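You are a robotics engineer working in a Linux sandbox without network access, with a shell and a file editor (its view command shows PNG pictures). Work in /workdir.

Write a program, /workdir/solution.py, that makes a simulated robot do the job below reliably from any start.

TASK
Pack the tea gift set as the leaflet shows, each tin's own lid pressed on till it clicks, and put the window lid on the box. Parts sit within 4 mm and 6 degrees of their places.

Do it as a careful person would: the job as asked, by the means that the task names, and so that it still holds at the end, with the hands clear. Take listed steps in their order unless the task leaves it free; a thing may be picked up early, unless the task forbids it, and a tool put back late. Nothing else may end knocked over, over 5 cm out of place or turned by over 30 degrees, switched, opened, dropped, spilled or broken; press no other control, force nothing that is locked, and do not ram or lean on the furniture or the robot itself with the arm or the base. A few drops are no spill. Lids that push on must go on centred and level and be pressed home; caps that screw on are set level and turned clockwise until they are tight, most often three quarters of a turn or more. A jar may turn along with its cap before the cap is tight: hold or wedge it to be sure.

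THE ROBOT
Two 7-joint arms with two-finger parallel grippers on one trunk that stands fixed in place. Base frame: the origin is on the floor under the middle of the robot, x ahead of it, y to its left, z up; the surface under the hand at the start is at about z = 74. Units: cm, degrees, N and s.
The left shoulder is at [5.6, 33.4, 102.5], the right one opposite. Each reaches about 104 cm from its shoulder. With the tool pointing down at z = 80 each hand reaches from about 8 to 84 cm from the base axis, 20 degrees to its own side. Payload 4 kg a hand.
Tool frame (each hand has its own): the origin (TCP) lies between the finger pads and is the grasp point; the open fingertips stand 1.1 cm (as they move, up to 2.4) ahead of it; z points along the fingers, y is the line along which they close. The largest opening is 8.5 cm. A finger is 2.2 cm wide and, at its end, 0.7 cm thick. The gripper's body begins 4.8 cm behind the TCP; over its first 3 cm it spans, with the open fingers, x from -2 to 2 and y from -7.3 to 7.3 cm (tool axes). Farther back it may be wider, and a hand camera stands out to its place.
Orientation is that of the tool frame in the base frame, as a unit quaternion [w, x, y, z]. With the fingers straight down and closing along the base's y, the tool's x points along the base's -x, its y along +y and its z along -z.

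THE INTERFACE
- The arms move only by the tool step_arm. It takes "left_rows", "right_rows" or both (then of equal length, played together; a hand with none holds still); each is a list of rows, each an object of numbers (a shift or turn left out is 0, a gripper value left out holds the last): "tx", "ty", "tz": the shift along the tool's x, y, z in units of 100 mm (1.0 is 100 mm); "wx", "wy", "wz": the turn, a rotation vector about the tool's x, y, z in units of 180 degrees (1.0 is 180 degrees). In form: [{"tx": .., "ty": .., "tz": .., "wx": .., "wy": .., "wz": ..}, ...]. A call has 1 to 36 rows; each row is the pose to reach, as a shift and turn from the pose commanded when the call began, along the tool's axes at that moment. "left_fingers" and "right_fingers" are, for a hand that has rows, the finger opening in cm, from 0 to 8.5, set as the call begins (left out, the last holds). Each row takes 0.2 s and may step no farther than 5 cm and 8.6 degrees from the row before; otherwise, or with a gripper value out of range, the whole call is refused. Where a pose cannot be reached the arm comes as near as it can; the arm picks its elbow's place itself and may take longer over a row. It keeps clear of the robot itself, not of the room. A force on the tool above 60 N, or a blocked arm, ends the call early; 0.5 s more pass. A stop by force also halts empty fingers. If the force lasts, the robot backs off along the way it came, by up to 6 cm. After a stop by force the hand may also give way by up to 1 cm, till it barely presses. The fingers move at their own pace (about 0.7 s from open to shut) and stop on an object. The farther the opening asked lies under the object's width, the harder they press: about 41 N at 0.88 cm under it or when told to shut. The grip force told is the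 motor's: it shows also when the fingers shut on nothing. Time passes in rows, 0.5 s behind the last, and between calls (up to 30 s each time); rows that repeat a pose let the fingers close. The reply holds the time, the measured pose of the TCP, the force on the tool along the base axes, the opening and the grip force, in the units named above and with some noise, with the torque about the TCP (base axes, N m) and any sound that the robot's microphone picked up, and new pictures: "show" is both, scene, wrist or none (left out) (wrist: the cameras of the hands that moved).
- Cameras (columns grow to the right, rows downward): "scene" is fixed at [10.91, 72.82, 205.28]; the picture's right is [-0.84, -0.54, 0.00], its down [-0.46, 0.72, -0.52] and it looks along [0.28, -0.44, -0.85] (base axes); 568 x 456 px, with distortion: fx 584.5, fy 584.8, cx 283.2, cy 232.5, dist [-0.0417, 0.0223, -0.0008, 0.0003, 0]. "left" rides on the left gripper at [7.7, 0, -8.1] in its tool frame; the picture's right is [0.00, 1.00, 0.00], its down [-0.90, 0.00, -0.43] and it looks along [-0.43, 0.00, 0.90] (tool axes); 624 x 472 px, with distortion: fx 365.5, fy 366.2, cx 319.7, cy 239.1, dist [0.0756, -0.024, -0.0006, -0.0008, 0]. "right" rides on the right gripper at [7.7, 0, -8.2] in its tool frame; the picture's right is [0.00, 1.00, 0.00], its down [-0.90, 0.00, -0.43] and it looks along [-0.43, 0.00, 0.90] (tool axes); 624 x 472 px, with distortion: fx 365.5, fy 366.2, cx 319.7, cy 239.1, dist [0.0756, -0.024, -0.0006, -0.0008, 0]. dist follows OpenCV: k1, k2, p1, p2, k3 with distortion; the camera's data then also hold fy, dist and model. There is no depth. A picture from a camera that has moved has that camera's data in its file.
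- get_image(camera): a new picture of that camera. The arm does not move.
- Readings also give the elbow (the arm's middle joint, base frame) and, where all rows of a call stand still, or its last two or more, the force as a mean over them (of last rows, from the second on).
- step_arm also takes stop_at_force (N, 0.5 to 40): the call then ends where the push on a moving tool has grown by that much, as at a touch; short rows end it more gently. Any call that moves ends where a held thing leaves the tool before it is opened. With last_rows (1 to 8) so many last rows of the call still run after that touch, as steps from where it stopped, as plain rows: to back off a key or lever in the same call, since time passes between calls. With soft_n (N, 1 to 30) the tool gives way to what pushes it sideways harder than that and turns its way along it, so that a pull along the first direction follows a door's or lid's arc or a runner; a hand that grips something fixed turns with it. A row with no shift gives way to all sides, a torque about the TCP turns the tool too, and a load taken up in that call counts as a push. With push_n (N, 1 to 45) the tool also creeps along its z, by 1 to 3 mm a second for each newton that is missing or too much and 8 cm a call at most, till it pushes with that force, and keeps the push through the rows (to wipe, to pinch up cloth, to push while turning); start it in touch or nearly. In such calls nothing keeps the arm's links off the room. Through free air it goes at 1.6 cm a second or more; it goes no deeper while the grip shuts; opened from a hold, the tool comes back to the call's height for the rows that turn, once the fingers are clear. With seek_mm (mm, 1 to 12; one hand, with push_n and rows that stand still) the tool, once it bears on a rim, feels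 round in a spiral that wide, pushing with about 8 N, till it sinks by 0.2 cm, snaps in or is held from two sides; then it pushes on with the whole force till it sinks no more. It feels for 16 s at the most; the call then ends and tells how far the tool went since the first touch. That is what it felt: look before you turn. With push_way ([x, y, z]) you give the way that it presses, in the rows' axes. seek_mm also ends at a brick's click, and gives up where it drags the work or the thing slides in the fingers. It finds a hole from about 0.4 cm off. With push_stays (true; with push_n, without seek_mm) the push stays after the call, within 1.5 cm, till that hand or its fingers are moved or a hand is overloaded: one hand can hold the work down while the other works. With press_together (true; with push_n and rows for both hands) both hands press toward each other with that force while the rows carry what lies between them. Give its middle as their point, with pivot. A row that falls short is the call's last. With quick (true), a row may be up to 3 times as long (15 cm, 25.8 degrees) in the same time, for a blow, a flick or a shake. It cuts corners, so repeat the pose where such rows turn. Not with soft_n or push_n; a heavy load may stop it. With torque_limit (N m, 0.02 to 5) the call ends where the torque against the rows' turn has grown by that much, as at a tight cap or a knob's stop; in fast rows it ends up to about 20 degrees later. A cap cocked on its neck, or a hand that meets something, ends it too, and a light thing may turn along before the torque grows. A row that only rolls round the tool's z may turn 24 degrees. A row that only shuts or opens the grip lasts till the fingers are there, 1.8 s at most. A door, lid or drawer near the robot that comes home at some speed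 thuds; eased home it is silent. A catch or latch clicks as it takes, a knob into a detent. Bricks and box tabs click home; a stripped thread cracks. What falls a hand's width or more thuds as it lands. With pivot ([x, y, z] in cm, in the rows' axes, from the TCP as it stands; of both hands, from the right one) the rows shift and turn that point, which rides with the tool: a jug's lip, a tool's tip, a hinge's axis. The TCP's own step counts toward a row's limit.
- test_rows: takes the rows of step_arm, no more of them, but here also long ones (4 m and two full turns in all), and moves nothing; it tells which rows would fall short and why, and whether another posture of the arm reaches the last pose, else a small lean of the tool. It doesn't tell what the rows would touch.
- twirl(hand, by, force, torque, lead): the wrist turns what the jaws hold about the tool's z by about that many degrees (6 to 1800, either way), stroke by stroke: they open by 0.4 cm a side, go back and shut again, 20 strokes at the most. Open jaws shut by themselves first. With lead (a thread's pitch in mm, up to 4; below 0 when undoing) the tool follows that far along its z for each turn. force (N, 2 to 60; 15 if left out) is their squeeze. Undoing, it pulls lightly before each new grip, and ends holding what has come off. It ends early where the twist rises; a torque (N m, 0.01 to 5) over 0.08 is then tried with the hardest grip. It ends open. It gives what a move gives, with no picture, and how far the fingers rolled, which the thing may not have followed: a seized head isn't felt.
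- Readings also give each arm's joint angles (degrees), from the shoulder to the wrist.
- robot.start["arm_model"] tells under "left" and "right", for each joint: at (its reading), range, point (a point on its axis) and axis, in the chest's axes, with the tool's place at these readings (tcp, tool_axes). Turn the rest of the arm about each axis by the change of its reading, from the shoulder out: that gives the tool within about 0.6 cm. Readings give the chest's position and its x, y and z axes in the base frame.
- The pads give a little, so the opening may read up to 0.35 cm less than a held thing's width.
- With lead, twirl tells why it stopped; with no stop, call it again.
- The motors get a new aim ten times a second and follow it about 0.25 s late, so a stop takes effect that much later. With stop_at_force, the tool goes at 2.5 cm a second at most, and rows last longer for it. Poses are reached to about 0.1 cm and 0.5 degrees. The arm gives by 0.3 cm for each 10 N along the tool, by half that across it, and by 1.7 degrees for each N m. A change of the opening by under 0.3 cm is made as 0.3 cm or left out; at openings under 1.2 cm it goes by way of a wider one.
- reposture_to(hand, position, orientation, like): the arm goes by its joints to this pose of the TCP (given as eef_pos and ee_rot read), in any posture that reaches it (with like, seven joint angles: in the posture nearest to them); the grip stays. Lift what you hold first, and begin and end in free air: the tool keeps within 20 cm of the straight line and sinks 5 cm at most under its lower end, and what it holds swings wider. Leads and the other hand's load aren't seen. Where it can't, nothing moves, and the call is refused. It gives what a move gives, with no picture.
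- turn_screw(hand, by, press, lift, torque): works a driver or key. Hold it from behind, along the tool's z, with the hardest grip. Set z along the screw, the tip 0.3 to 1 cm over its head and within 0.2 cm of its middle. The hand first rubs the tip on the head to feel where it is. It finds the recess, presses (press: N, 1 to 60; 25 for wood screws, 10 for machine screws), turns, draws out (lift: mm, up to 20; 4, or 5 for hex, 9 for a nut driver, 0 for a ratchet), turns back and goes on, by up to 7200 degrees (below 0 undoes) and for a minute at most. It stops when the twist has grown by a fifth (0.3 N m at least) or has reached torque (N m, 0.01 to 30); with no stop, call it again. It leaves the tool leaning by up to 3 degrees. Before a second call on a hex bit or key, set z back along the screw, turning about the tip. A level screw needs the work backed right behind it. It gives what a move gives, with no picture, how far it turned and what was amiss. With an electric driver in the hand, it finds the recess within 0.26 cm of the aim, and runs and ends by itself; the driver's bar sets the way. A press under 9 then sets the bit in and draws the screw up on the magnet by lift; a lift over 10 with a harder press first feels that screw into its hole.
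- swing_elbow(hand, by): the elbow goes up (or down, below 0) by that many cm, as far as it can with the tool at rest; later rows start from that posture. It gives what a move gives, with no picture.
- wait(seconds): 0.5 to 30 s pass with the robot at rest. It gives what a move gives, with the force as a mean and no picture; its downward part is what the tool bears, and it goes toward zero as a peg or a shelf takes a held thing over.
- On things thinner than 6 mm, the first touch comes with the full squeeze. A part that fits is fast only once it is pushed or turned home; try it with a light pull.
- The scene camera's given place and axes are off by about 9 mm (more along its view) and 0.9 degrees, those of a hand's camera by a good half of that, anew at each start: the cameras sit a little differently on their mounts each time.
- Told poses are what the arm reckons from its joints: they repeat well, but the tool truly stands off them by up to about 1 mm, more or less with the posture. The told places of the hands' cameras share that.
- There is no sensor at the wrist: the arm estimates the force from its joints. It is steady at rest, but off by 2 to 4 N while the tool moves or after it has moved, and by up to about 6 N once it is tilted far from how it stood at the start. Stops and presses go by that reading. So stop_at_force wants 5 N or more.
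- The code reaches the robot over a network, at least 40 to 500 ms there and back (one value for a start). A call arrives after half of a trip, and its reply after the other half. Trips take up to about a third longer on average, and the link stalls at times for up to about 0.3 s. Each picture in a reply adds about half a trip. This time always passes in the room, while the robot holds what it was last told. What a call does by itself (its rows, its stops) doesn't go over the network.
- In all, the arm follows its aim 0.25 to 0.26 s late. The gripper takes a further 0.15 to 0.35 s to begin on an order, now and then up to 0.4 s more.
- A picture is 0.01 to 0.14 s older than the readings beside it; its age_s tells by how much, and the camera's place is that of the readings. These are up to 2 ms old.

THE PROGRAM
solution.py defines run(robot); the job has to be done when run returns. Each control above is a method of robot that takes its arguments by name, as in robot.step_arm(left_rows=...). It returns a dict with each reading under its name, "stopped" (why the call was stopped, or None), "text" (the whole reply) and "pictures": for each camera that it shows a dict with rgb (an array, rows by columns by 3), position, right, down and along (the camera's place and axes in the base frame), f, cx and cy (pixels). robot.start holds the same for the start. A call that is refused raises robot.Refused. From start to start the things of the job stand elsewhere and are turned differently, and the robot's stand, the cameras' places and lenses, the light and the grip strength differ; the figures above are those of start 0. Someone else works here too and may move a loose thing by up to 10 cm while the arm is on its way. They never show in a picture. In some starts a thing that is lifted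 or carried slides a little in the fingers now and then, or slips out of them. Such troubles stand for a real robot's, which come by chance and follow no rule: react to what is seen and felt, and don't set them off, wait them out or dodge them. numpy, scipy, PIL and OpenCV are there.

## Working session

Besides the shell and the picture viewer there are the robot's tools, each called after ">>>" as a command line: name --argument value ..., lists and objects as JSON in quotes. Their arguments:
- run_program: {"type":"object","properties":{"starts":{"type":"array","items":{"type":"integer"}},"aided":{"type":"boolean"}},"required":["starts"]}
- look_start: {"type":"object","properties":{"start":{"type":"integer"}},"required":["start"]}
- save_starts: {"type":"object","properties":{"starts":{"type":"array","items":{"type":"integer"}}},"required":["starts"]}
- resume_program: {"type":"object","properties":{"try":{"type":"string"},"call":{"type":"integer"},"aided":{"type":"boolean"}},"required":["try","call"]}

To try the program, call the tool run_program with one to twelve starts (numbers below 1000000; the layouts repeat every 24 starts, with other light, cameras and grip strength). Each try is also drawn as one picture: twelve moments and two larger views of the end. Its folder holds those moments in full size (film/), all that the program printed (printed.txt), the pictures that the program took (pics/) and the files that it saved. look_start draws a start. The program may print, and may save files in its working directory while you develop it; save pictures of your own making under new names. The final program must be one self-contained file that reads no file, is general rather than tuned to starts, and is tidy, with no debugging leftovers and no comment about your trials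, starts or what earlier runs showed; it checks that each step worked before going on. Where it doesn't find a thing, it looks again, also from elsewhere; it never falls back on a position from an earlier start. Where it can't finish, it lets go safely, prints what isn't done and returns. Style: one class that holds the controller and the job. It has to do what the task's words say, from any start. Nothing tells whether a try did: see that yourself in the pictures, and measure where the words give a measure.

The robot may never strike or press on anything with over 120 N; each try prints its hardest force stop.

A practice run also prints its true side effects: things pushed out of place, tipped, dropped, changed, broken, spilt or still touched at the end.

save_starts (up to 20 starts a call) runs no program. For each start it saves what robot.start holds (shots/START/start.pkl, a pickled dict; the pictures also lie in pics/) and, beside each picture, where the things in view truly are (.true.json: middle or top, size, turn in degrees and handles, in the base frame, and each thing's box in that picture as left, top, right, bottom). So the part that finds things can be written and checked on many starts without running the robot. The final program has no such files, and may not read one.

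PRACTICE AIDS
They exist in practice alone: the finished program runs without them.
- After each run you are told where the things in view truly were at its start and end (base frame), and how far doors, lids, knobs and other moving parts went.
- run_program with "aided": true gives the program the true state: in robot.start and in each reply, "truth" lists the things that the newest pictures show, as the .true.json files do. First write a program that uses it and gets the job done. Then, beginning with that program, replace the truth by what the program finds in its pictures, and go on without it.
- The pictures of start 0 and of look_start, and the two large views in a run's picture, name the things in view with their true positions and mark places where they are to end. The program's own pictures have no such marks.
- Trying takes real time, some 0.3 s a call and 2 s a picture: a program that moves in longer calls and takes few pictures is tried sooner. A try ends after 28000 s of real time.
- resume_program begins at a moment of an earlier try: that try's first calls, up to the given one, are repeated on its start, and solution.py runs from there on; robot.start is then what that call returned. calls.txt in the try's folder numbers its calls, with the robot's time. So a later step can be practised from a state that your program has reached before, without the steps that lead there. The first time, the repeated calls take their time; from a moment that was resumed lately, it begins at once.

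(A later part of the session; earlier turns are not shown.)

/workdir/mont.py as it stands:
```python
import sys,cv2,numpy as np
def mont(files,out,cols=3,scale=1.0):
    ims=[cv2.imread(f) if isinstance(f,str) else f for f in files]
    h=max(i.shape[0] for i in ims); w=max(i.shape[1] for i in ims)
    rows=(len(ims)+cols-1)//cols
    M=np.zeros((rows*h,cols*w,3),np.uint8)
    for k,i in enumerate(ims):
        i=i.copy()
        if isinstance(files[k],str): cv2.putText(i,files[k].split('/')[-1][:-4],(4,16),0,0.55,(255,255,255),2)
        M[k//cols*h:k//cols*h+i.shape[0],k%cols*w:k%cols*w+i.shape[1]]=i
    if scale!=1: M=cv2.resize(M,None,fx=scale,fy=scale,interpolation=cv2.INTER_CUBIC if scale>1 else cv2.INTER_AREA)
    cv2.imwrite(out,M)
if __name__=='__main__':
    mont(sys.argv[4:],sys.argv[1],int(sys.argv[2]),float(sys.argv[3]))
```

```bash
cd /workdir && cat src/d_packer.py
```

```text
# ---------------------------------------------------------------------------------- the robot

def new_part(kind, name, tea=None, pocket=(0, 0)):
    return Record(kind=kind, name=name, tea=tea, pocket=pocket, pose=None, packed=False)


class TeaSetPacker:
    """Drives the arms and does the job. A step that doesn't work raises RuntimeError."""

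    def __init__(self, robot):
        self.robot, self.reply = robot, robot.start
        self.aim = {hand: self.tool(hand) for hand in SIDE}
        self.correction = {hand: np.zeros(7) for hand in SIDE}
        self.table_rgb = {hand: TABLE_RGB for hand in SIDE}
        self.working = None
        self.load = None
        self.ground = []
        self.box, self.leaflet = new_part("box", "box"), new_part("leaflet", "leaflet")
        self.foam, self.cover = new_part("foam", "foam insert"), new_part("cover", "window lid")
        self.tins = {tea: new_part("tin", f"{tea} tin", tea) for tea in TEA_COLOUR}
        self.lids = {tea: new_part("lid", f"{tea} lid", tea) for tea in TEA_COLOUR}
        self.cups = [new_part("cup", f"cup {n + 1}", pocket=at) for n, at in enumerate(CUP_POCKETS)]
        self.scoop = new_part("scoop", "scoop", pocket=SCOOP_POCKET)
        self.parts = [self.foam, *self.tins.values(), *self.lids.values(), *self.cups, self.scoop, self.cover]

    # ------------------------------------------------------------------------------ moving

    def tool(self, hand):
        w, x, y, z = self.reply[f"{hand}_ee_rot"]
        return frame(self.reply[f"{hand}_eef_pos"], Rotation.from_quat([x, y, z, w]).as_rotvec(degrees=True))

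    def gap(self, hand):
        return self.reply[f"{hand}_finger_gap"]

    def obstacles(self, but=None):
        return [part for part in (self.box, self.leaflet, *self.parts) if part is not but and part.pose is not None]

    def play(self, hand, poses, fingers=None, look=False, **options):
        """Runs through poses in one call and keeps track of the commanded pose. Tells why it stopped."""
        steps = inv(self.aim[hand]) @ np.array([*poses, poses[-1]])
        rows = [dict(zip(("tx", "ty", "tz", "wx", "wy", "wz"), map(float, (*step[:3, 3] / 10, *turn_of(step) / 180))))
                for step in steps]
        if fingers is not None:
            options[f"{hand}_fingers"] = float(np.clip(fingers, 0, 8.5))
        self.reply = self.robot.step_arm(**{f"{hand}_rows": rows}, show="wrist" if look else "none", **options)
        self.aim[hand], stopped = poses[-1], self.reply["stopped"]
        if stopped and "left the tool" in stopped:
            if self.load:
                self.load.part.pose = self.tool(hand) @ inv(self.load.hold.tool)
            self.aim[hand], self.load = self.tool(hand), None
            raise RuntimeError("it slipped out of the fingers")
        return stopped

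    def glide(self, hand, goal, fingers=None, look=False):
        """Moves straight through free air, starting and ending gently."""
        start = self.aim[hand]
        distance, angle = norm(goal[:3, 3] - start[:3, 3]), between(hand, start, goal, [1])[1]
        legs = int(max(distance / 90, angle / 160)) + 1
        share = np.linspace(0, 1, int(1.5 * max(distance / 4.5, angle / 8) / legs) + 3)[1:]
        for leg in range(legs):
            poses = between(hand, start, goal, (leg + share * share * (3 - 2 * share)) / legs)[0]
            stopped = self.play(hand, poses, fingers, look and leg == legs - 1)
            miss = inv(self.aim[hand]) @ self.tool(hand)
            weight = 1 if norm(miss[:3, 3]) > 0.25 else 0.5
            self.aim[hand] = self.aim[hand] @ frame(weight * miss[:3, 3], weight * turn_of(miss))
            if stopped:
                raise RuntimeError(f"the {hand} hand was stopped on its way")

    def lower(self, hand, goal, look=False):
        """Comes straight down to the goal, slowly at the end, and stops at a touch. Tells whether it did."""
        drop = self.aim[hand][2, 3] - goal[2, 3]
        poses = [raised(goal, z) for z in (*np.arange(drop - 0.5, 1.1, -0.5), 1, 0.7, 0.45, 0.2, 0) if z < drop]
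        touched = self.play(hand, poses[-35:], look=look, stop_at_force=7)
        if touched:
            self.aim[hand] = raised(goal, self.tool(hand)[2, 3] - goal[2, 3])
        return bool(touched)

    def feel_along(self, hand, stations):
        """Moves slowly through stations and stops at a firm touch."""
        stations = [self.aim[hand], *stations]
        poses = [pose for a, b in zip(stations, stations[1:]) for pose in between(hand, a, b, (0.25, 0.5, 0.75, 1, 1))[0]]
        if self.play(hand, poses, stop_at_force=12):
            self.aim[hand] = self.tool(hand)

    def aloft(self, poses):
        """The same tool poses at the height at which the fingers and their load clear the things below."""
        if self.load:
            lowest = (poses @ inv(self.load.hold.tool))[..., 2, 3]
        else:
            lowest = poses[..., 2, 3] + 2.4 * poses[..., 2, 2] - 1.1 * abs(poses[..., 2, 0])
        return raised(poses, TRAVEL_Z - np.mean(lowest))

    def rise(self, hand):
        above = self.aloft(self.aim[hand])
        if above[2, 3] > self.aim[hand][2, 3] + 0.3:
            self.glide(hand, above)

    def spheres(self, hand):
        """The hand and its load, for judging the room around them."""
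        spheres = hand_spheres(self.gap(hand))
        if not self.load:
            return spheres
        size = footprint(self.load.part.kind)
        top = PROFILE[self.load.part.kind][-1][-1]
        skin = np.vstack([ring(np.multiply(size, share), z, count=24)[0] for share, z in ((0.4, 0), (1, 0), (1, top))])
        return np.vstack([spheres, np.c_[apply(inv(self.load.hold.tool), skin), np.zeros(len(skin))]])

    def travel(self, hand, goal, fingers=None, look=False):
        """Goes to a pose at or above the height of travel; the other hand makes way first."""
        if self.working not in (None, hand):
            self.park(self.working)
        self.working = hand
        self.rise(hand)
        fixtures = [part for part in self.obstacles() if part is self.leaflet]
        *stations, goal = route(hand, self.aim[hand], goal, self.spheres(hand), fixtures)
        for station in stations:
            if min(apart(station, self.aim[hand]), apart(station, goal)) > 0.5:
                self.glide(hand, station, fingers)
        self.glide(hand, goal, fingers, look)

    def park(self, hand):
        self.travel(hand, shifted(tool_axes(0, 10), (42, 48 * SIDE[hand], 100)))
        self.working = None

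    # ------------------------------------------------------------------------------ looking

    def view(self, hand):
        """The newest picture of a hand's camera, with the fingers masked."""
        picture = self.reply["pictures"][hand]
        colour = table_colour(picture["rgb"])
        self.table_rgb[hand] = self.table_rgb[hand] if colour is None else colour
        view = make_view(picture, self.table_rgb[hand], self.correction[hand])
        fingers = [apply(self.tool(hand), piece) for piece in finger_pieces(self.gap(hand))]
        return without(view, hull_mask(view, fingers, 7 if self.correction[hand].any() else 25))

    def look_from(self, hand, pose):
        self.travel(hand, pose, fingers=8.5, look=True)
        return self.view(hand)

    def overview(self, hand, nudge=0):
        """Pictures of a hand's half of the table from high above."""
        return [self.look_from(hand, shifted(tool_axes(0, 25.6), (x - nudge, SIDE[hand] * (y + nudge), 111.3)))
                for x, y in ((38.6, 45), (68.6, 45), (68.6, 13), (38.6, 13))]

    def calibrate(self, hand, views):
        """Measures how a hand's camera sits on its mount, from the box's rim seen from several sides."""
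        for rolls in ((70, -20, -110), (30, -60, 100), (-90, 0, 60)):
            guesses = candidates(views, "box", ("yellow",), TABLE_Z, WORK_AREA, 6)
            guesses += [] if self.box.pose is None else [self.box.pose]
            box = max(guesses, key=lambda guess: sum(len(m[1]) for m in rim_matches(views, guess)), default=None)
            if box is None or not rim_matches(views, box):
                views = self.overview(hand, 5) + self.overview(hand, -12)
                continue
            views = views + [self.look_from(hand, camera_over(hand, box[:3, 3] + (0, 0, 4), roll, tilt, distance))
                             for roll, tilt, distance in zip(rolls, (10, 15, 0), (33, 25, 30))]
            correction, worst = self.correction[hand], np.inf
            for _ in range(2):
                matches = rim_matches(views, box)
                if len(matches) >= 4:
                    correction, box, worst = solve_camera(matches, box, correction)
                for view in views:
                    set_camera(view, correction)
            if worst < 1.6:
                self.correction[hand], self.box.pose = correction, box
                return
            views = self.overview(hand, 3)
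        raise RuntimeError("the box wasn't found")

    def past(self, view, parts):
        """A view without what these parts cover."""
        pieces = [apply(part.pose, BODY[part.kind]) for part in parts]
        return without(view, hull_mask(view, pieces, 4))

    def find(self, part, views, area=WORK_AREA):
        """Looks for a loose part in the views and notes its pose. Tells whether it was there."""
        others = self.obstacles(but=part)
        for pose in locate(part, views, area):
            spot = Record(kind=part.kind, pose=pose)
            if not any(overlap(spot, other) for other in others if other.kind in (part.kind, "leaflet", "box")):
                part.pose = pose
                return True
        return False

    def survey(self):
        """Finds all things, calibrates the cameras and reads the order of the teas from the leaflet."""
        views = []
        for hand in SIDE:
            own = self.overview(hand)
            self.calibrate(hand, own)
            views += own
        order = None
        for nudge in (6, -6, None):
            for part in (self.leaflet, *self.parts):
                if part.pose is None:
                    self.find(part, views)
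            if order is None and self.leaflet.pose is not None:
                order = read_order(views, self.leaflet.pose)
            if nudge is None or order and all(part.pose is not None for part in self.parts):
                break
            views = [view for hand in ("right", "left") for view in self.overview(hand, nudge)]
        if order is None:
            raise RuntimeError("the leaflet can't be read")
        for tea, pocket in zip(order, TIN_POCKETS):
            self.tins[tea].pocket = self.lids[tea].pocket = pocket
        places = np.array([part.pose[:2, 3] for part in self.parts if part.pose is not None], np.float32)
        self.ground = [(x, y) for x, y, _ in grid(*WORK_AREA, 3).reshape(-1, 3)
                       if cv2.pointPolygonTest(cv2.convexHull(places), (x, y), True) > -1.5]
        self.box.pose = min(variants("box", self.box.pose),
                            key=lambda pose: abs(wrap(yaw_of(pose) - yaw_of(self.leaflet.pose))))

    def hand_for(self, pose):
        return "left" if pose[1, 3] > 0 else "right"

    def search(self, part):
        """Finds a part again: first around its last place, then all over the table."""
        if part.pose is not None:
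            x, y = part.pose[:2, 3]
            hand = self.hand_for(part.pose)
            if self.find(part, [self.look_at(hand, part.pose)], (x - 16, x + 16, y - 16, y + 16)):
                return
        for nudge in (0, 7):
            for hand in SIDE:
                if self.find(part, self.overview(hand, nudge)):
                    return
        raise RuntimeError(f"the {part.name} wasn't found")

    def look_at(self, hand, pose, distance=40):
        """A picture of a place on the table from the best pose that the arm reaches."""
        point = np.array([*pose[:2, 3], TABLE_Z])
        poses = np.array([camera_over(hand, point, roll, tilt, distance)
                          for roll in range(-90, 91, 30) for tilt in (15, 25, 35, 45, 55)])
        costs = effort(hand, poses, 8.5, self.obstacles()) + 4 * (1 + poses[:, 2, 2])
        return self.look_from(hand, poses[np.argmin(costs)])

    # ------------------------------------------------------------------------------ handling

    def place_of(self, part):
        return self.box.pose @ upright(*part.pocket, SEAT_HEIGHT[part.kind])

    def move_box(self, pose):
        self.box.pose = pose
        for part in self.parts:
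            if part.packed:
                part.pose = self.place_of(part)

    def plan(self, part, target):
        """The hand and hold with which a part is best taken from where it is and put at the target."""
        obstacles, plans = self.obstacles(but=part), []
        for hand, hold in itertools.product(SIDE, holds(part.kind)):
            taking, pose = best_variant(hand, part.kind, part.pose, hold, hold.width + 1.6, obstacles)
            if taking < np.inf:
                putting = best_variant(hand, part.kind, target, hold, hold.width + 0.5, obstacles)[0]
                plans.append(Record(hand=hand, hold=hold, pose=pose, cost=taking + putting + hold.cost))
        return min((plan for plan in plans if plan.cost < np.inf), key=lambda plan: plan.cost, default=None)

    def take(self, part, plan):
        """Looks at a part from close above, grips it and makes sure that it is held."""
        hand, hold = plan.hand, plan.hold
        self.travel(hand, self.aloft(plan.pose @ hold.tool), fingers=hold.width + 1.6, look=True)
        views = [self.view(hand)]
        found = fit(views, part.kind, plan.pose, (0.8, 0.8, 0, 0, 0, 0 if part.kind in ROUND else 4))
        if found.quality < 0.5 or not looks_like(part, views, found.pose):
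            raise RuntimeError("it isn't where it was")
        part.pose = found.pose
        self.glide(hand, self.aloft(part.pose @ hold.tool))
        if self.lower(hand, part.pose @ hold.tool):
            raise RuntimeError("the fingers met something")
        soft = part.kind == "foam"
        self.play(hand, [self.aim[hand]] * 4, fingers=hold.width - (1.8 if soft else 0.95), look=True)
        hold.tool = hold.seen = inv(part.pose) @ self.tool(hand)
        self.load = Record(part=part, hand=hand, hold=hold)
        seen = self.sight_load(self.view(hand))
        if seen is None or norm((inv(seen) @ hold.tool)[:3, 3]) > 0.7 or not (soft or abs(self.gap(hand) - hold.width) < 0.4):
            self.release(1.6)
            raise RuntimeError("the fingers didn't get it well")
        hold.tool, hold.seen = seen if soft else hold.tool @ frame((0, (inv(hold.tool) @ seen)[1, 3], 0)), seen

    def sight_load(self, view):
        """The tool's pose in the frame of the held part as a picture shows it, or None."""
        part, hand, hold = self.load.part, self.load.hand, self.load.hold
        pads = apply(hold.seen, (0, 0, 1.5))
        centre = upright(*pads[:2], FOAM_HEIGHT if part.kind == "foam" else pads[2], yaw_of(hold.seen))
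        squash = strained(1 - self.gap(hand) / hold.width if part.kind == "foam" else 0)
        guess = self.tool(hand) @ inv(hold.seen) @ centre @ squash @ inv(centre)
        found = fit([view], part.kind, guess, SLIDE[part.kind], centre)
        self.load.quality = found.quality
        if found.quality < 0.45:
            return None
        # A squashed thing keeps its size across the squash, which tells how far from the camera it is.
        pose, eye = found.pose @ centre, view.camera[:3, 3]
        pose[:3, :3], strain = polar(pose[:3, :3])
        pose[:3, 3] = eye + (pose[:3, 3] - eye) / np.linalg.eigvalsh(strain[:2, :2])[-1]
        return centre @ inv(pose) @ self.tool(hand)

    def follow_load(self, view):
        """Notes how the held part has slid in the fingers since it was last seen."""
        part, hand, hold = self.load.part, self.load.hand, self.load.hold
        seen = self.sight_load(view)
        if seen is not None:
            slide = seen @ inv(hold.seen)
            if norm(apply(slide, BODY[part.kind]) - BODY[part.kind], axis=1).max() > 0.12:
                hold.tool, hold.seen = slide @ hold.tool, seen
        part.pose = self.tool(hand) @ inv(hold.tool)
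        return seen is not None

    def target_edges(self, part):
        """The edges, in the box's frame, of what a part goes into or onto."""
        if part.kind in ("foam", "cover"):
            return edges_of("box", None, None)
        if part.kind == "lid":
            return np.vstack([edge(*ring((2.12,), 5.6, part.pocket, 40), -PALE),
                              edge(*ring((2.22,), 5.6, part.pocket, 40))])
        return pocket_edges(part.kind, part.pocket, SEAT_HEIGHT["foam"] + FOAM_HEIGHT)

    def vantage(self, goal, view, tool):
        """A pose above the goal, shifted so that the camera sees past its load where that goes.

        `view` was taken with the load in hand and the tool at `tool`.
        """
        part, hand = self.load.part, self.load.hand
        view, edges = self.past(view, [part]), self.target_edges(part)
        shifts = grid(-12, 12, -12, 12, 1.5).reshape(-1, 3)
        poses = np.array([shifted(self.aloft(goal), shift) for shift in shifts])
        points = np.array([apply(tool @ inv(pose) @ self.box.pose, edges[:, :3]) for pose in poses])
        seen = sample(cv2.erode(view.clear, np.ones((25, 25)), borderValue=0), project(view, points))
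        fixing = np.linalg.eigvalsh(np.einsum("pe,ei,ej->pij", seen, edges[:, 3:5], edges[:, 3:5]))[:, 0]
        room = clearance(poses, self.spheres(hand), self.obstacles(but=part))
        costs = (0.5 * np.minimum(strain(hand, poses), 99) + 99 * (room < 0.3) + 0.12 * norm(shifts, axis=1)
                 - 5 * np.sqrt(np.maximum(fixing, 0) / (fixing.max() + 1e-6)))
        return poses[np.argmin(costs)]

    def measure_target(self, view):
        """Measures the box and, from the place's own edges, the pose at which the load is to end."""
        part = self.load.part
        standing = [other for other in self.parts if other.packed and other is not self.foam]
        edges = [edges_of("box", None, None)]
        if self.foam.packed:
            edges += [self.target_edges(other) for other in self.parts
                      if other.kind in POCKET_SIZE and not other.packed]
        box = fit([self.past(view, [part, *standing])], np.vstack(edges), self.box.pose, (0.8, 0.8, 0, 0, 0, 3))
        if box.quality < 0.5:
            raise RuntimeError("the box isn't where it was")
        self.move_box(box.pose)
        if part.kind in ("foam", "cover"):
            return self.place_of(part)
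        others = [other for other in standing if other.pocket != part.pocket]
        near = fit([self.past(view, [part, *others])], self.target_edges(part), box.pose,
                   (0.2, 0.2, 0, 0, 0, 1 if part.kind == "scoop" else 0), upright(*part.pocket, 0))
        if near.quality < 0.5:
            raise RuntimeError("its place isn't free")
        return near.pose @ upright(*part.pocket, SEAT_HEIGHT[part.kind])

    def put_in(self):
        """Carries the load to its place in the box, lowers it till it sits and lets it go."""
        part, hand, hold = self.load.part, self.load.hand, self.load.hold
        gripped, tool = self.view(hand), self.tool(hand)
        target = best_variant(hand, part.kind, self.place_of(part), hold, hold.width + 0.5, self.obstacles(part))[1]
        turn = inv(self.place_of(part)) @ target
        vantage = self.vantage(target @ hold.tool, gripped, tool)
        for nudge in (0, 0.12, -0.12):
            self.travel(hand, vantage, look=True)
            view = self.view(hand)
            if not self.follow_load(view):
                raise RuntimeError("it doesn't sit well in the fingers")
            target = self.measure_target(view) @ turn
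            if part is self.foam:
                *way, target = corner_first(target, (1, 1) if nudge > 0 else (-1, -1))
                self.glide(hand, self.aloft(way[0] @ hold.tool))
                self.glide(hand, way[0] @ hold.tool)
                self.feel_along(hand, [pose @ hold.tool for pose in way[1:]])
                goal = target @ hold.tool
            else:
                goal = shifted(target @ hold.tool, nudge * np.cross((target @ hold.tool)[:3, 1], (0, 0, -1)))
                self.glide(hand, self.aloft(goal))
            self.lower(hand, raised(goal, -0.35), look=True)
            self.follow_load(self.view(hand))
            if part.pose[2, 3] - target[2, 3] < 0.3:
                self.release(0.5)
                part.pose, part.packed = target, True
                return
        raise RuntimeError("it doesn't go into its place")

    def release(self, play):
        hand, width = self.load.hand, self.load.hold.width
        self.load = None
        self.play(hand, [self.aim[hand]] * 4, fingers=width + play)

    def set_down(self):
        """Puts the load on a free piece of the table, as near to the box as it can."""
        part, hand, hold = self.load.part, self.load.hand, self.load.hold
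        spots = np.array([upright(x, y, TABLE_Z, yaw) for x, y in self.ground for yaw in range(0, 360, 30)])
        spots = spots[np.isfinite(strain(hand, spots @ hold.tool))]
        obstacles = self.obstacles(but=part)
        room = clearance(spots @ hold.tool, self.spheres(hand), obstacles)
        costs = (effort(hand, spots @ hold.tool, hold.width + 1.6, obstacles) + 4 * np.maximum(2.5 - room, 0)
                 + 99 * (outside(apply(inv(self.box.pose), spots[:, :3, 3]), footprint("box")) < 0)
                 + 0.1 * norm(spots[:, :2, 3] - self.box.pose[:2, 3], axis=1))
        for _ in range(3):
            spot = spots[np.argmin(costs)]
            self.travel(hand, self.aloft(spot @ hold.tool))
            self.lower(hand, raised(spot @ hold.tool, -0.3))
            if self.tool(hand)[2, 3] - (spot @ hold.tool)[2, 3] < 0.9:
                break
            costs += 99 * (norm(spots[:, :2, 3] - spot[:2, 3], axis=1) < 8)
        part.pose = spot
        self.release(1.6)

    def press(self, lid, hand):
        """Presses a lid down with the shut fingers, harder and harder, till it clicks."""
        self.rise(hand)
        top = raised(lid.pose, height("lid"))
        options = []
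        for tilt in (0, 7, 14, 21, 28):
            tip = Record(tool=tool_axes(0, tilt) @ frame((0.9 * (tilt > 0), 0, -tip_reach(0))))
            cost, pose = best_variant(hand, "lid", top, tip, 0, self.obstacles(lid))
            options.append((cost + 0.1 * tilt, pose @ tip.tool))
        goal = min(options, key=lambda option: option[0])[1]
        self.travel(hand, self.aloft(goal), fingers=0)
        self.play(hand, [self.aim[hand]] * 2)
        self.lower(hand, raised(goal, -0.5))
        touch = self.aim[hand]
        for depth in np.arange(1, 4.6, 0.5):
            self.play(hand, [raised(touch, 0.25 - depth), raised(touch, -depth)])
            if "snap" in str(self.reply.get("heard")):
                return
            if self.reply[f"{hand}_ft_force"][2] > 45:
                break
        raise RuntimeError("it didn't click")

    def pack(self, part):
        for _ in range(ATTEMPTS):
            try:
                if part.pose is None:
                    self.search(part)
                plan = self.plan(part, self.place_of(part))
                if plan is None:
                    raise RuntimeError("no hand reaches it and its place")
                self.take(part, plan)
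                self.put_in()
                if part.kind == "lid":
                    self.press(part, plan.hand)
                return
            except RuntimeError as trouble:
                print(f"{part.name}: {trouble}")
                if part.packed:
                    raise
                if self.load:
                    self.set_down()
                self.search(part)
        raise RuntimeError(f"the {part.name} couldn't be packed")

    def run(self):
        try:
            self.survey()
            for part in self.parts:
                self.pack(part)
        except RuntimeError as trouble:
            print(f"Stopped: {trouble}")
        if self.working:
            self.park(self.working)


def run(robot):
    TeaSetPacker(robot).run()
```

```bash
cd /workdir && cat src/z_dev.py dv.py ed.py build.sh t6.py; ls runs
```

```text
# ---- development only
import pickle, time, traceback
np.set_printoptions(precision=2, suppress=True, linewidth=200)
NAMES = {"foam": "foam insert", "cup": "tasting cup", "scoop": "bamboo scoop", "cover": "window lid", "box": "tea set box"}
def true_of(self, part, pose):
    name = NAMES.get(part.kind) or (f"{part.tea} tea tin" if part.kind == "tin" else f"{part.tea} tin lid")
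    ts = [t for t in self.reply.get("truth", []) if t["name"] == name]
    if not ts: return "?"
    mid = apply(pose, (0, 0, height(part.kind) / 2))
    t = min(ts, key=lambda t: norm(mid - t["centre"]))
    e = mid - t["centre"]
    s = f"{e}"
    if part.kind not in ROUND: s += f" dyaw {(yaw_of(pose) - t['yaw'] + 90) % 180 - 90:.1f}"
    return s + f" tilt {np.degrees(np.arccos(min(pose[2,2],1))):.1f}/{t['tilt']}"
_print = print
def print(*a, **k):
    _print(*a, **k)
    if "file" not in k: _print("!!", *a, file=DEVLOG, flush=True)
DEVLOG = None
class Dev(TeaSetPacker):
    def __init__(self, robot):
        self.log = []; self.n = 0
        super().__init__(robot)
    def say(self, *a): print(f"[{self.n} {self.reply['time']:.0f}]", *a, file=DEVLOG, flush=True)
    def play(self, hand, poses, fingers=None, look=False, **options):
        self.n += 1
        try:
            return super().play(hand, poses, fingers, look, **options)
        finally:
            r = self.reply
            if "left the tool" in (r["stopped"] or ""): self.say("  DROP", [(t["name"], t["centre"], t["tilt"]) for t in r.get("truth", []) if t["tilt"] > 2 or norm(np.subtract(t["centre"], self.tool(hand)[:3, 3])[:2]) < 7])
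            extra = {k: v for k, v in r.items() if k not in self.robot.start and "joints allow" not in k and "mean" not in k and k != "truth" and "stopped" not in k}
            e = self.tool(hand)[:3, 3] - poses[-1][:3, 3]
            if extra or r["stopped"] or (norm(e) > 0.3 and self.gap(hand) > 0.5):
                self.say("   ", hand, "at", self.tool(hand)[:3, 3], "e", e, "F", r[hand + "_ft_force"], (r["stopped"] or "").replace("the force on the tool changed by as much as was asked; the commanded pose now lies on the row's line, as far along as the tool got", "touch")[28:150], extra or "")
    def view(self, hand):
        if not self.log or self.log[-1]["n"] != self.n:
            r = dict(self.reply); p = dict(r["pictures"][hand]); p["rgb"] = cv2.imencode(".jpg", p["rgb"], [1, 96, cv2.IMWRITE_JPEG_SAMPLING_FACTOR, cv2.IMWRITE_JPEG_SAMPLING_FACTOR_444])[1]; r["pictures"] = {hand: p}
            state = {k: v for k, v in vars(self).items() if k not in ("robot", "reply", "log")}
            self.log.append(dict(n=self.n, hand=hand, reply=r, state=pickle.dumps(state)))
        return super().view(hand)
    def calibrate(self, hand, views):
        super().calibrate(hand, views)
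        self.say("calib", hand, self.correction[hand], true_of(self, self.box, self.box.pose))
    def take(self, part, plan):
        self.say("TAKE", part.name, plan.hand, "tilt", plan.hold.tilt, "from", part.pose[:3, 3], f"cost {plan.cost:.1f}")
        super().take(part, plan)
    def sight_load(self, view):
        seen = super().sight_load(view); part, hand, hold = self.load.part, self.load.hand, self.load.hold
        if seen is None: self.say("  load NOT SEEN", f"q {self.load.quality:.2f}", "gap", self.gap(hand), true_of(self, part, self.tool(hand) @ inv(hold.tool))); return seen
        d = hold.seen @ inv(seen)
        self.say("  load q", f"{self.load.quality:.2f}", "moved", d[:3, 3], turn_of(d).round(1), "| fit", true_of(self, part, self.tool(hand) @ inv(seen)), "| before", true_of(self, part, self.tool(hand) @ inv(hold.tool)), "gap", self.gap(hand))
        return seen
    def measure_target(self, view):
        t = super().measure_target(view); part = self.load.part
        s = ""
        if part.kind == "lid": s = true_of(self, self.tins[part.tea], raised(t, -4.3))
        elif part.kind in POCKET_SIZE: s = true_of(self, self.foam, t @ upright(*np.negative(part.pocket), 0.4 - SEAT_HEIGHT[part.kind]))
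        self.say("  target box-true", true_of(self, self.box, self.box.pose), "| local", (t - self.place_of(part))[:2, 3], "| local-true", s)
        return t
def run(robot):
    global DEVLOG
    DEVLOG = open("dev.txt", "w")
    packer = Dev(robot)
    try:
        packer.run()
    except Exception:
        traceback.print_exc(file=__import__("sys").stdout)
    packer.say("END", [p.name for p in packer.parts if not p.packed], f"cpu {time.process_time():.0f}")
    pickle.dump(packer.log, open("log.pkl", "wb"))
import pickle,sys,glob,time
SRC=''.join(open(f).read() for f in sorted(glob.glob('/workdir/src/[a-y]_*.py')))+open('/workdir/src/z_dev.py').read()
exec(SRC)
print=_print
from mont import mont
def logs(run): return pickle.load(open(glob.glob(f'/workdir/runs/{run}*/log.pkl')[0],'rb'))
def state(e):
    "packer as it was when the picture of this entry was taken"
    s=TeaSetPacker.__new__(TeaSetPacker); vars(s).update(pickle.loads(e['state']))
    r=dict(e['reply']); p=dict(r['pictures'][e['hand']]); p['rgb']=cv2.imdecode(p['rgb'],1); r['pictures']={e['hand']:p}; s.reply=r
    return s,s.view(e['hand'])
def entry(L,n): return state([e for e in L if e['n']==n][0])
def bgr(v,mask=True): return np.ascontiguousarray(np.clip(v.rgb[...,::-1]*((0.6+0.4*v.clear[...,None]) if mask else 1),0,255).astype(np.uint8))
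def draw(im,v,pts,c=(0,255,0),r=8):
    for p in np.clip(project(v,pts),-2000,2000): cv2.circle(im,(int(round(p[0]*8)),int(round(p[1]*8))),r,c,-1,cv2.LINE_AA,3)
def model(im,v,kind,pose,c=(0,255,0)): draw(im,v,apply(pose,(edges_of(kind,v,pose) if isinstance(kind,str) else kind)[:,:3]),c)
A,B,C,D,Z=['/workdir/src/'+n for n in ('a_geometry.py','b_vision.py','c_planning.py','d_packer.py','z_dev.py')]
def sub(f,a,b):
    s=open(f).read(); assert s.count(a)==1,(f,a,s.count(a)); open(f,'w').write(s.replace(a,b))
def cut(f,a,b,new):
    "replace from the start of a up to the start of b"
    s=open(f).read(); assert s.count(a)==1,(a,s.count(a)); i=s.index(a); j=s.index(b,i); open(f,'w').write(s[:i]+new+s[j:])
#!/bin/bash
cd /workdir; cat src/a_*.py src/b_*.py src/c_*.py src/d_*.py > solution.py
[ "$1" = dev ] && cat src/z_dev.py >> solution.py
python3 -c "import ast;ast.parse(open('solution.py').read())"; wc -l solution.py
import time
exec(open('src/a_geometry.py').read()+open('src/b_vision.py').read()+open('src/c_planning.py').read())
from lib_truth import truth
from t2 import kind_of
np.set_printoptions(precision=2,suppress=True,linewidth=170)
for i in range(24):
    T=truth(i); parts=[]
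    for t in T:
        k,tea=kind_of(t['name'])
        p=upright(*t['centre'][:2],74,t['yaw'])
        if k=='leaflet': p=p@upright(0,-9.65,0)
        parts.append(Record(kind=k,tea=tea,pose=p))
    box=[p for p in parts if p.kind=='box'][0]
    if abs(wrap(yaw_of(box.pose)+90))>90: box.pose=box.pose@upright(0,0,0,180)
    order=[];cups=iter(CUP_POCKETS);out=[];t0=time.time()
    for k in ('foam','tin','lid','cup','scoop','cover'):
        for p in [p for p in parts if p.kind==k]:
            at=TIN_POCKETS[list(TEA_COLOUR).index(p.tea)] if p.tea else next(cups) if k=='cup' else SCOOP_POCKET if k=='scoop' else (0,0)
            tgt=box.pose@upright(*at,SEAT_HEIGHT[k])
            obs=[q for q in parts if q is not p]
            best=(np.inf,None,None)
            for hand in SIDE:
                for hold in holds(k):
                    c=best_variant(hand,k,p.pose,hold,hold.width+1.6,obs)[0]+best_variant(hand,k,tgt,hold,hold.width+.5,obs)[0]+0.05*hold.tilt
                    if c<best[0]: best=(c,hand,hold)
            out.append(f"{k[:2]}:{best[1][0]}{best[2].tilt}/{best[0]:.0f}" if best[1] else f"**{k}{p.pose[:2,3]}->{tgt[:2,3]}")
            p.pose=tgt
    print(i,' '.join(out),round(time.time()-t0))
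004_start4
005_start4
006_start4
007_start4
008_start0
008_start1
008_start11
008_start13
008_start17
008_start19
008_start2
008_start21
008_start22
008_start3
008_start5
008_start7
009_start4
010_start4
011_start1
011_start4
012_start1
013_start1
014_start4
```

>>> run_program --starts '[1,4]' --aided true

```text
start 1: the program ran to its end; ended at 777 s after 276 calls; force stops 0; side effects: none; picture: runs/015_start1/film.png
truly, at the start (base frame, cm): tea set box middle [57.7, 3.4, 76.0], turned -91.0 degrees; foam insert middle [66.9, 50.6, 75.2], turned -157.0 degrees; jasmine tea tin middle [73.2, -12.1, 76.6], turned 122.0 degrees; oolong tea tin middle [40.7, 1.6, 76.6], turned -130.0 degrees; rose tea tin middle [81.7, -21.2, 76.6], turned 154.0 degrees; smoked tea tin middle [61.5, 31.7, 76.6], turned -97.0 degrees; tasting cup middle [46.3, 35.2, 75.9], turned -123.0 degrees; tasting cup middle [63.3, -20.6, 75.9], turned -120.0 degrees; tasting cup middle [43.3, 15.4, 75.9], turned -45.0 degrees; bamboo scoop middle [45.4, -10.4, 74.9], turned -63.0 degrees; window lid middle [64.0, -40.9, 77.2], turned 165.0 degrees; jasmine tin lid middle [70.2, 32.9, 74.6], turned -35.0 degrees; oolong tin lid middle [54.1, -21.1, 74.6], turned -111.0 degrees; rose tin lid middle [85.8, 34.6, 74.6], turned 102.0 degrees; smoked tin lid middle [72.8, 4.1, 74.6], turned -123.0 degrees; leaflet middle [89.7, 7.0, 87.3], turned -90.0 degrees
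truly, at the end (base frame, cm): tea set box middle [57.7, 3.5, 76.0], turned -90.0 degrees; foam insert middle [57.8, 3.6, 75.6], turned -90.0 degrees; jasmine tea tin middle [60.9, 13.5, 77.0], turned 135.0 degrees; oolong tea tin middle [61.0, 7.0, 77.0], turned -28.0 degrees; rose tea tin middle [61.0, 0.3, 77.0], turned 164.0 degrees; smoked tea tin middle [61.0, -6.2, 77.0], turned -109.0 degrees; tasting cup middle [54.5, 14.0, 76.3], turned -155.0 degrees; tasting cup middle [54.4, 8.3, 76.3], turned -119.0 degrees; tasting cup middle [54.4, 2.4, 76.3], turned -40.0 degrees; bamboo scoop middle [54.4, -5.2, 76.9], turned -91.0 degrees; window lid middle [54.1, -20.9, 77.2], turned 180.0 degrees; jasmine tin lid middle [60.9, 13.5, 79.3], turned -54.0 degrees; oolong tin lid middle [61.0, 7.0, 79.3], turned -86.0 degrees; rose tin lid middle [61.0, 0.3, 79.3], turned 89.0 degrees; smoked tin lid middle [61.0, -6.2, 79.3], turned -166.0 degrees
rose lid: it isn't where it was
rose lid: it isn't where it was
rose lid: it isn't where it was
rose lid: it isn't where it was
rose lid: it isn't where it was
smoked lid: its place isn't free
window lid: the box isn't where it was
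window lid: the box isn't where it was
window lid: the box isn't where it was
window lid: the box isn't where it was
window lid: the box isn't where it was
window lid: the box isn't where it was
Stopped: the window lid couldn't be packed

start 4: the program ran to its end; ended at 527 s after 191 calls; force stops 0; side effects: none; picture: runs/015_start4/film.png
truly, at the start (base frame, cm): tea set box middle [58.5, 1.6, 76.0], turned -89.0 degrees; foam insert middle [54.0, 47.6, 75.2], turned -163.0 degrees; jasmine tea tin middle [62.7, -25.9, 76.6], turned 149.0 degrees; oolong tea tin middle [72.5, 11.0, 76.6], turned 99.0 degrees; rose tea tin middle [71.4, -11.7, 76.6], turned 34.0 degrees; smoked tea tin middle [75.6, 32.4, 76.6], turned 170.0 degrees; tasting cup middle [72.2, 19.9, 75.9], turned -149.0 degrees; tasting cup middle [49.4, -28.7, 75.9], turned 123.0 degrees; tasting cup middle [40.6, 10.0, 75.9], turned -138.0 degrees; bamboo scoop middle [46.2, -12.4, 74.9], turned -67.0 degrees; window lid middle [58.0, -45.8, 77.2], turned 173.0 degrees; jasmine tin lid middle [37.0, 29.5, 74.6], turned -92.0 degrees; oolong tin lid middle [56.5, -18.0, 74.6], turned 4.0 degrees; rose tin lid middle [53.7, 23.2, 74.6], turned -116.0 degrees; smoked tin lid middle [71.3, -27.0, 74.6], turned 139.0 degrees
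truly, at the end (base frame, cm): tea set box middle [58.2, 1.9, 76.0], turned -88.0 degrees; foam insert middle [58.3, 1.8, 75.6], turned -88.0 degrees; jasmine tea tin middle [61.1, 11.9, 77.0], turned 168.0 degrees; oolong tea tin middle [61.4, 5.3, 77.0], turned 89.0 degrees; rose tea tin middle [61.5, -1.4, 77.0], turned 29.0 degrees; smoked tea tin middle [61.7, -7.9, 77.0], turned 129.0 degrees; tasting cup middle [72.2, 19.9, 75.9], turned -149.0 degrees; tasting cup middle [49.4, -28.7, 75.9], turned 123.0 degrees; tasting cup middle [40.6, 10.0, 75.9], turned -138.0 degrees; bamboo scoop middle [46.2, -12.4, 74.9], turned -67.0 degrees; window lid middle [58.0, -45.8, 77.2], turned 173.0 degrees; jasmine tin lid middle [61.1, 11.9, 79.3], turned -108.0 degrees; oolong tin lid middle [61.4, 5.3, 79.3], turned 23.0 degrees; rose tin lid middle [61.5, -1.4, 79.3], turned -131.0 degrees; smoked tin lid middle [45.0, -0.1, 74.6], turned -70.0 degrees
smoked lid: its place isn't free
smoked lid: its place isn't free
smoked lid: its place isn't free
smoked lid: its place isn't free
smoked lid: its place isn't free
smoked lid: its place isn't free
Stopped: the smoked lid couldn't be packed
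```

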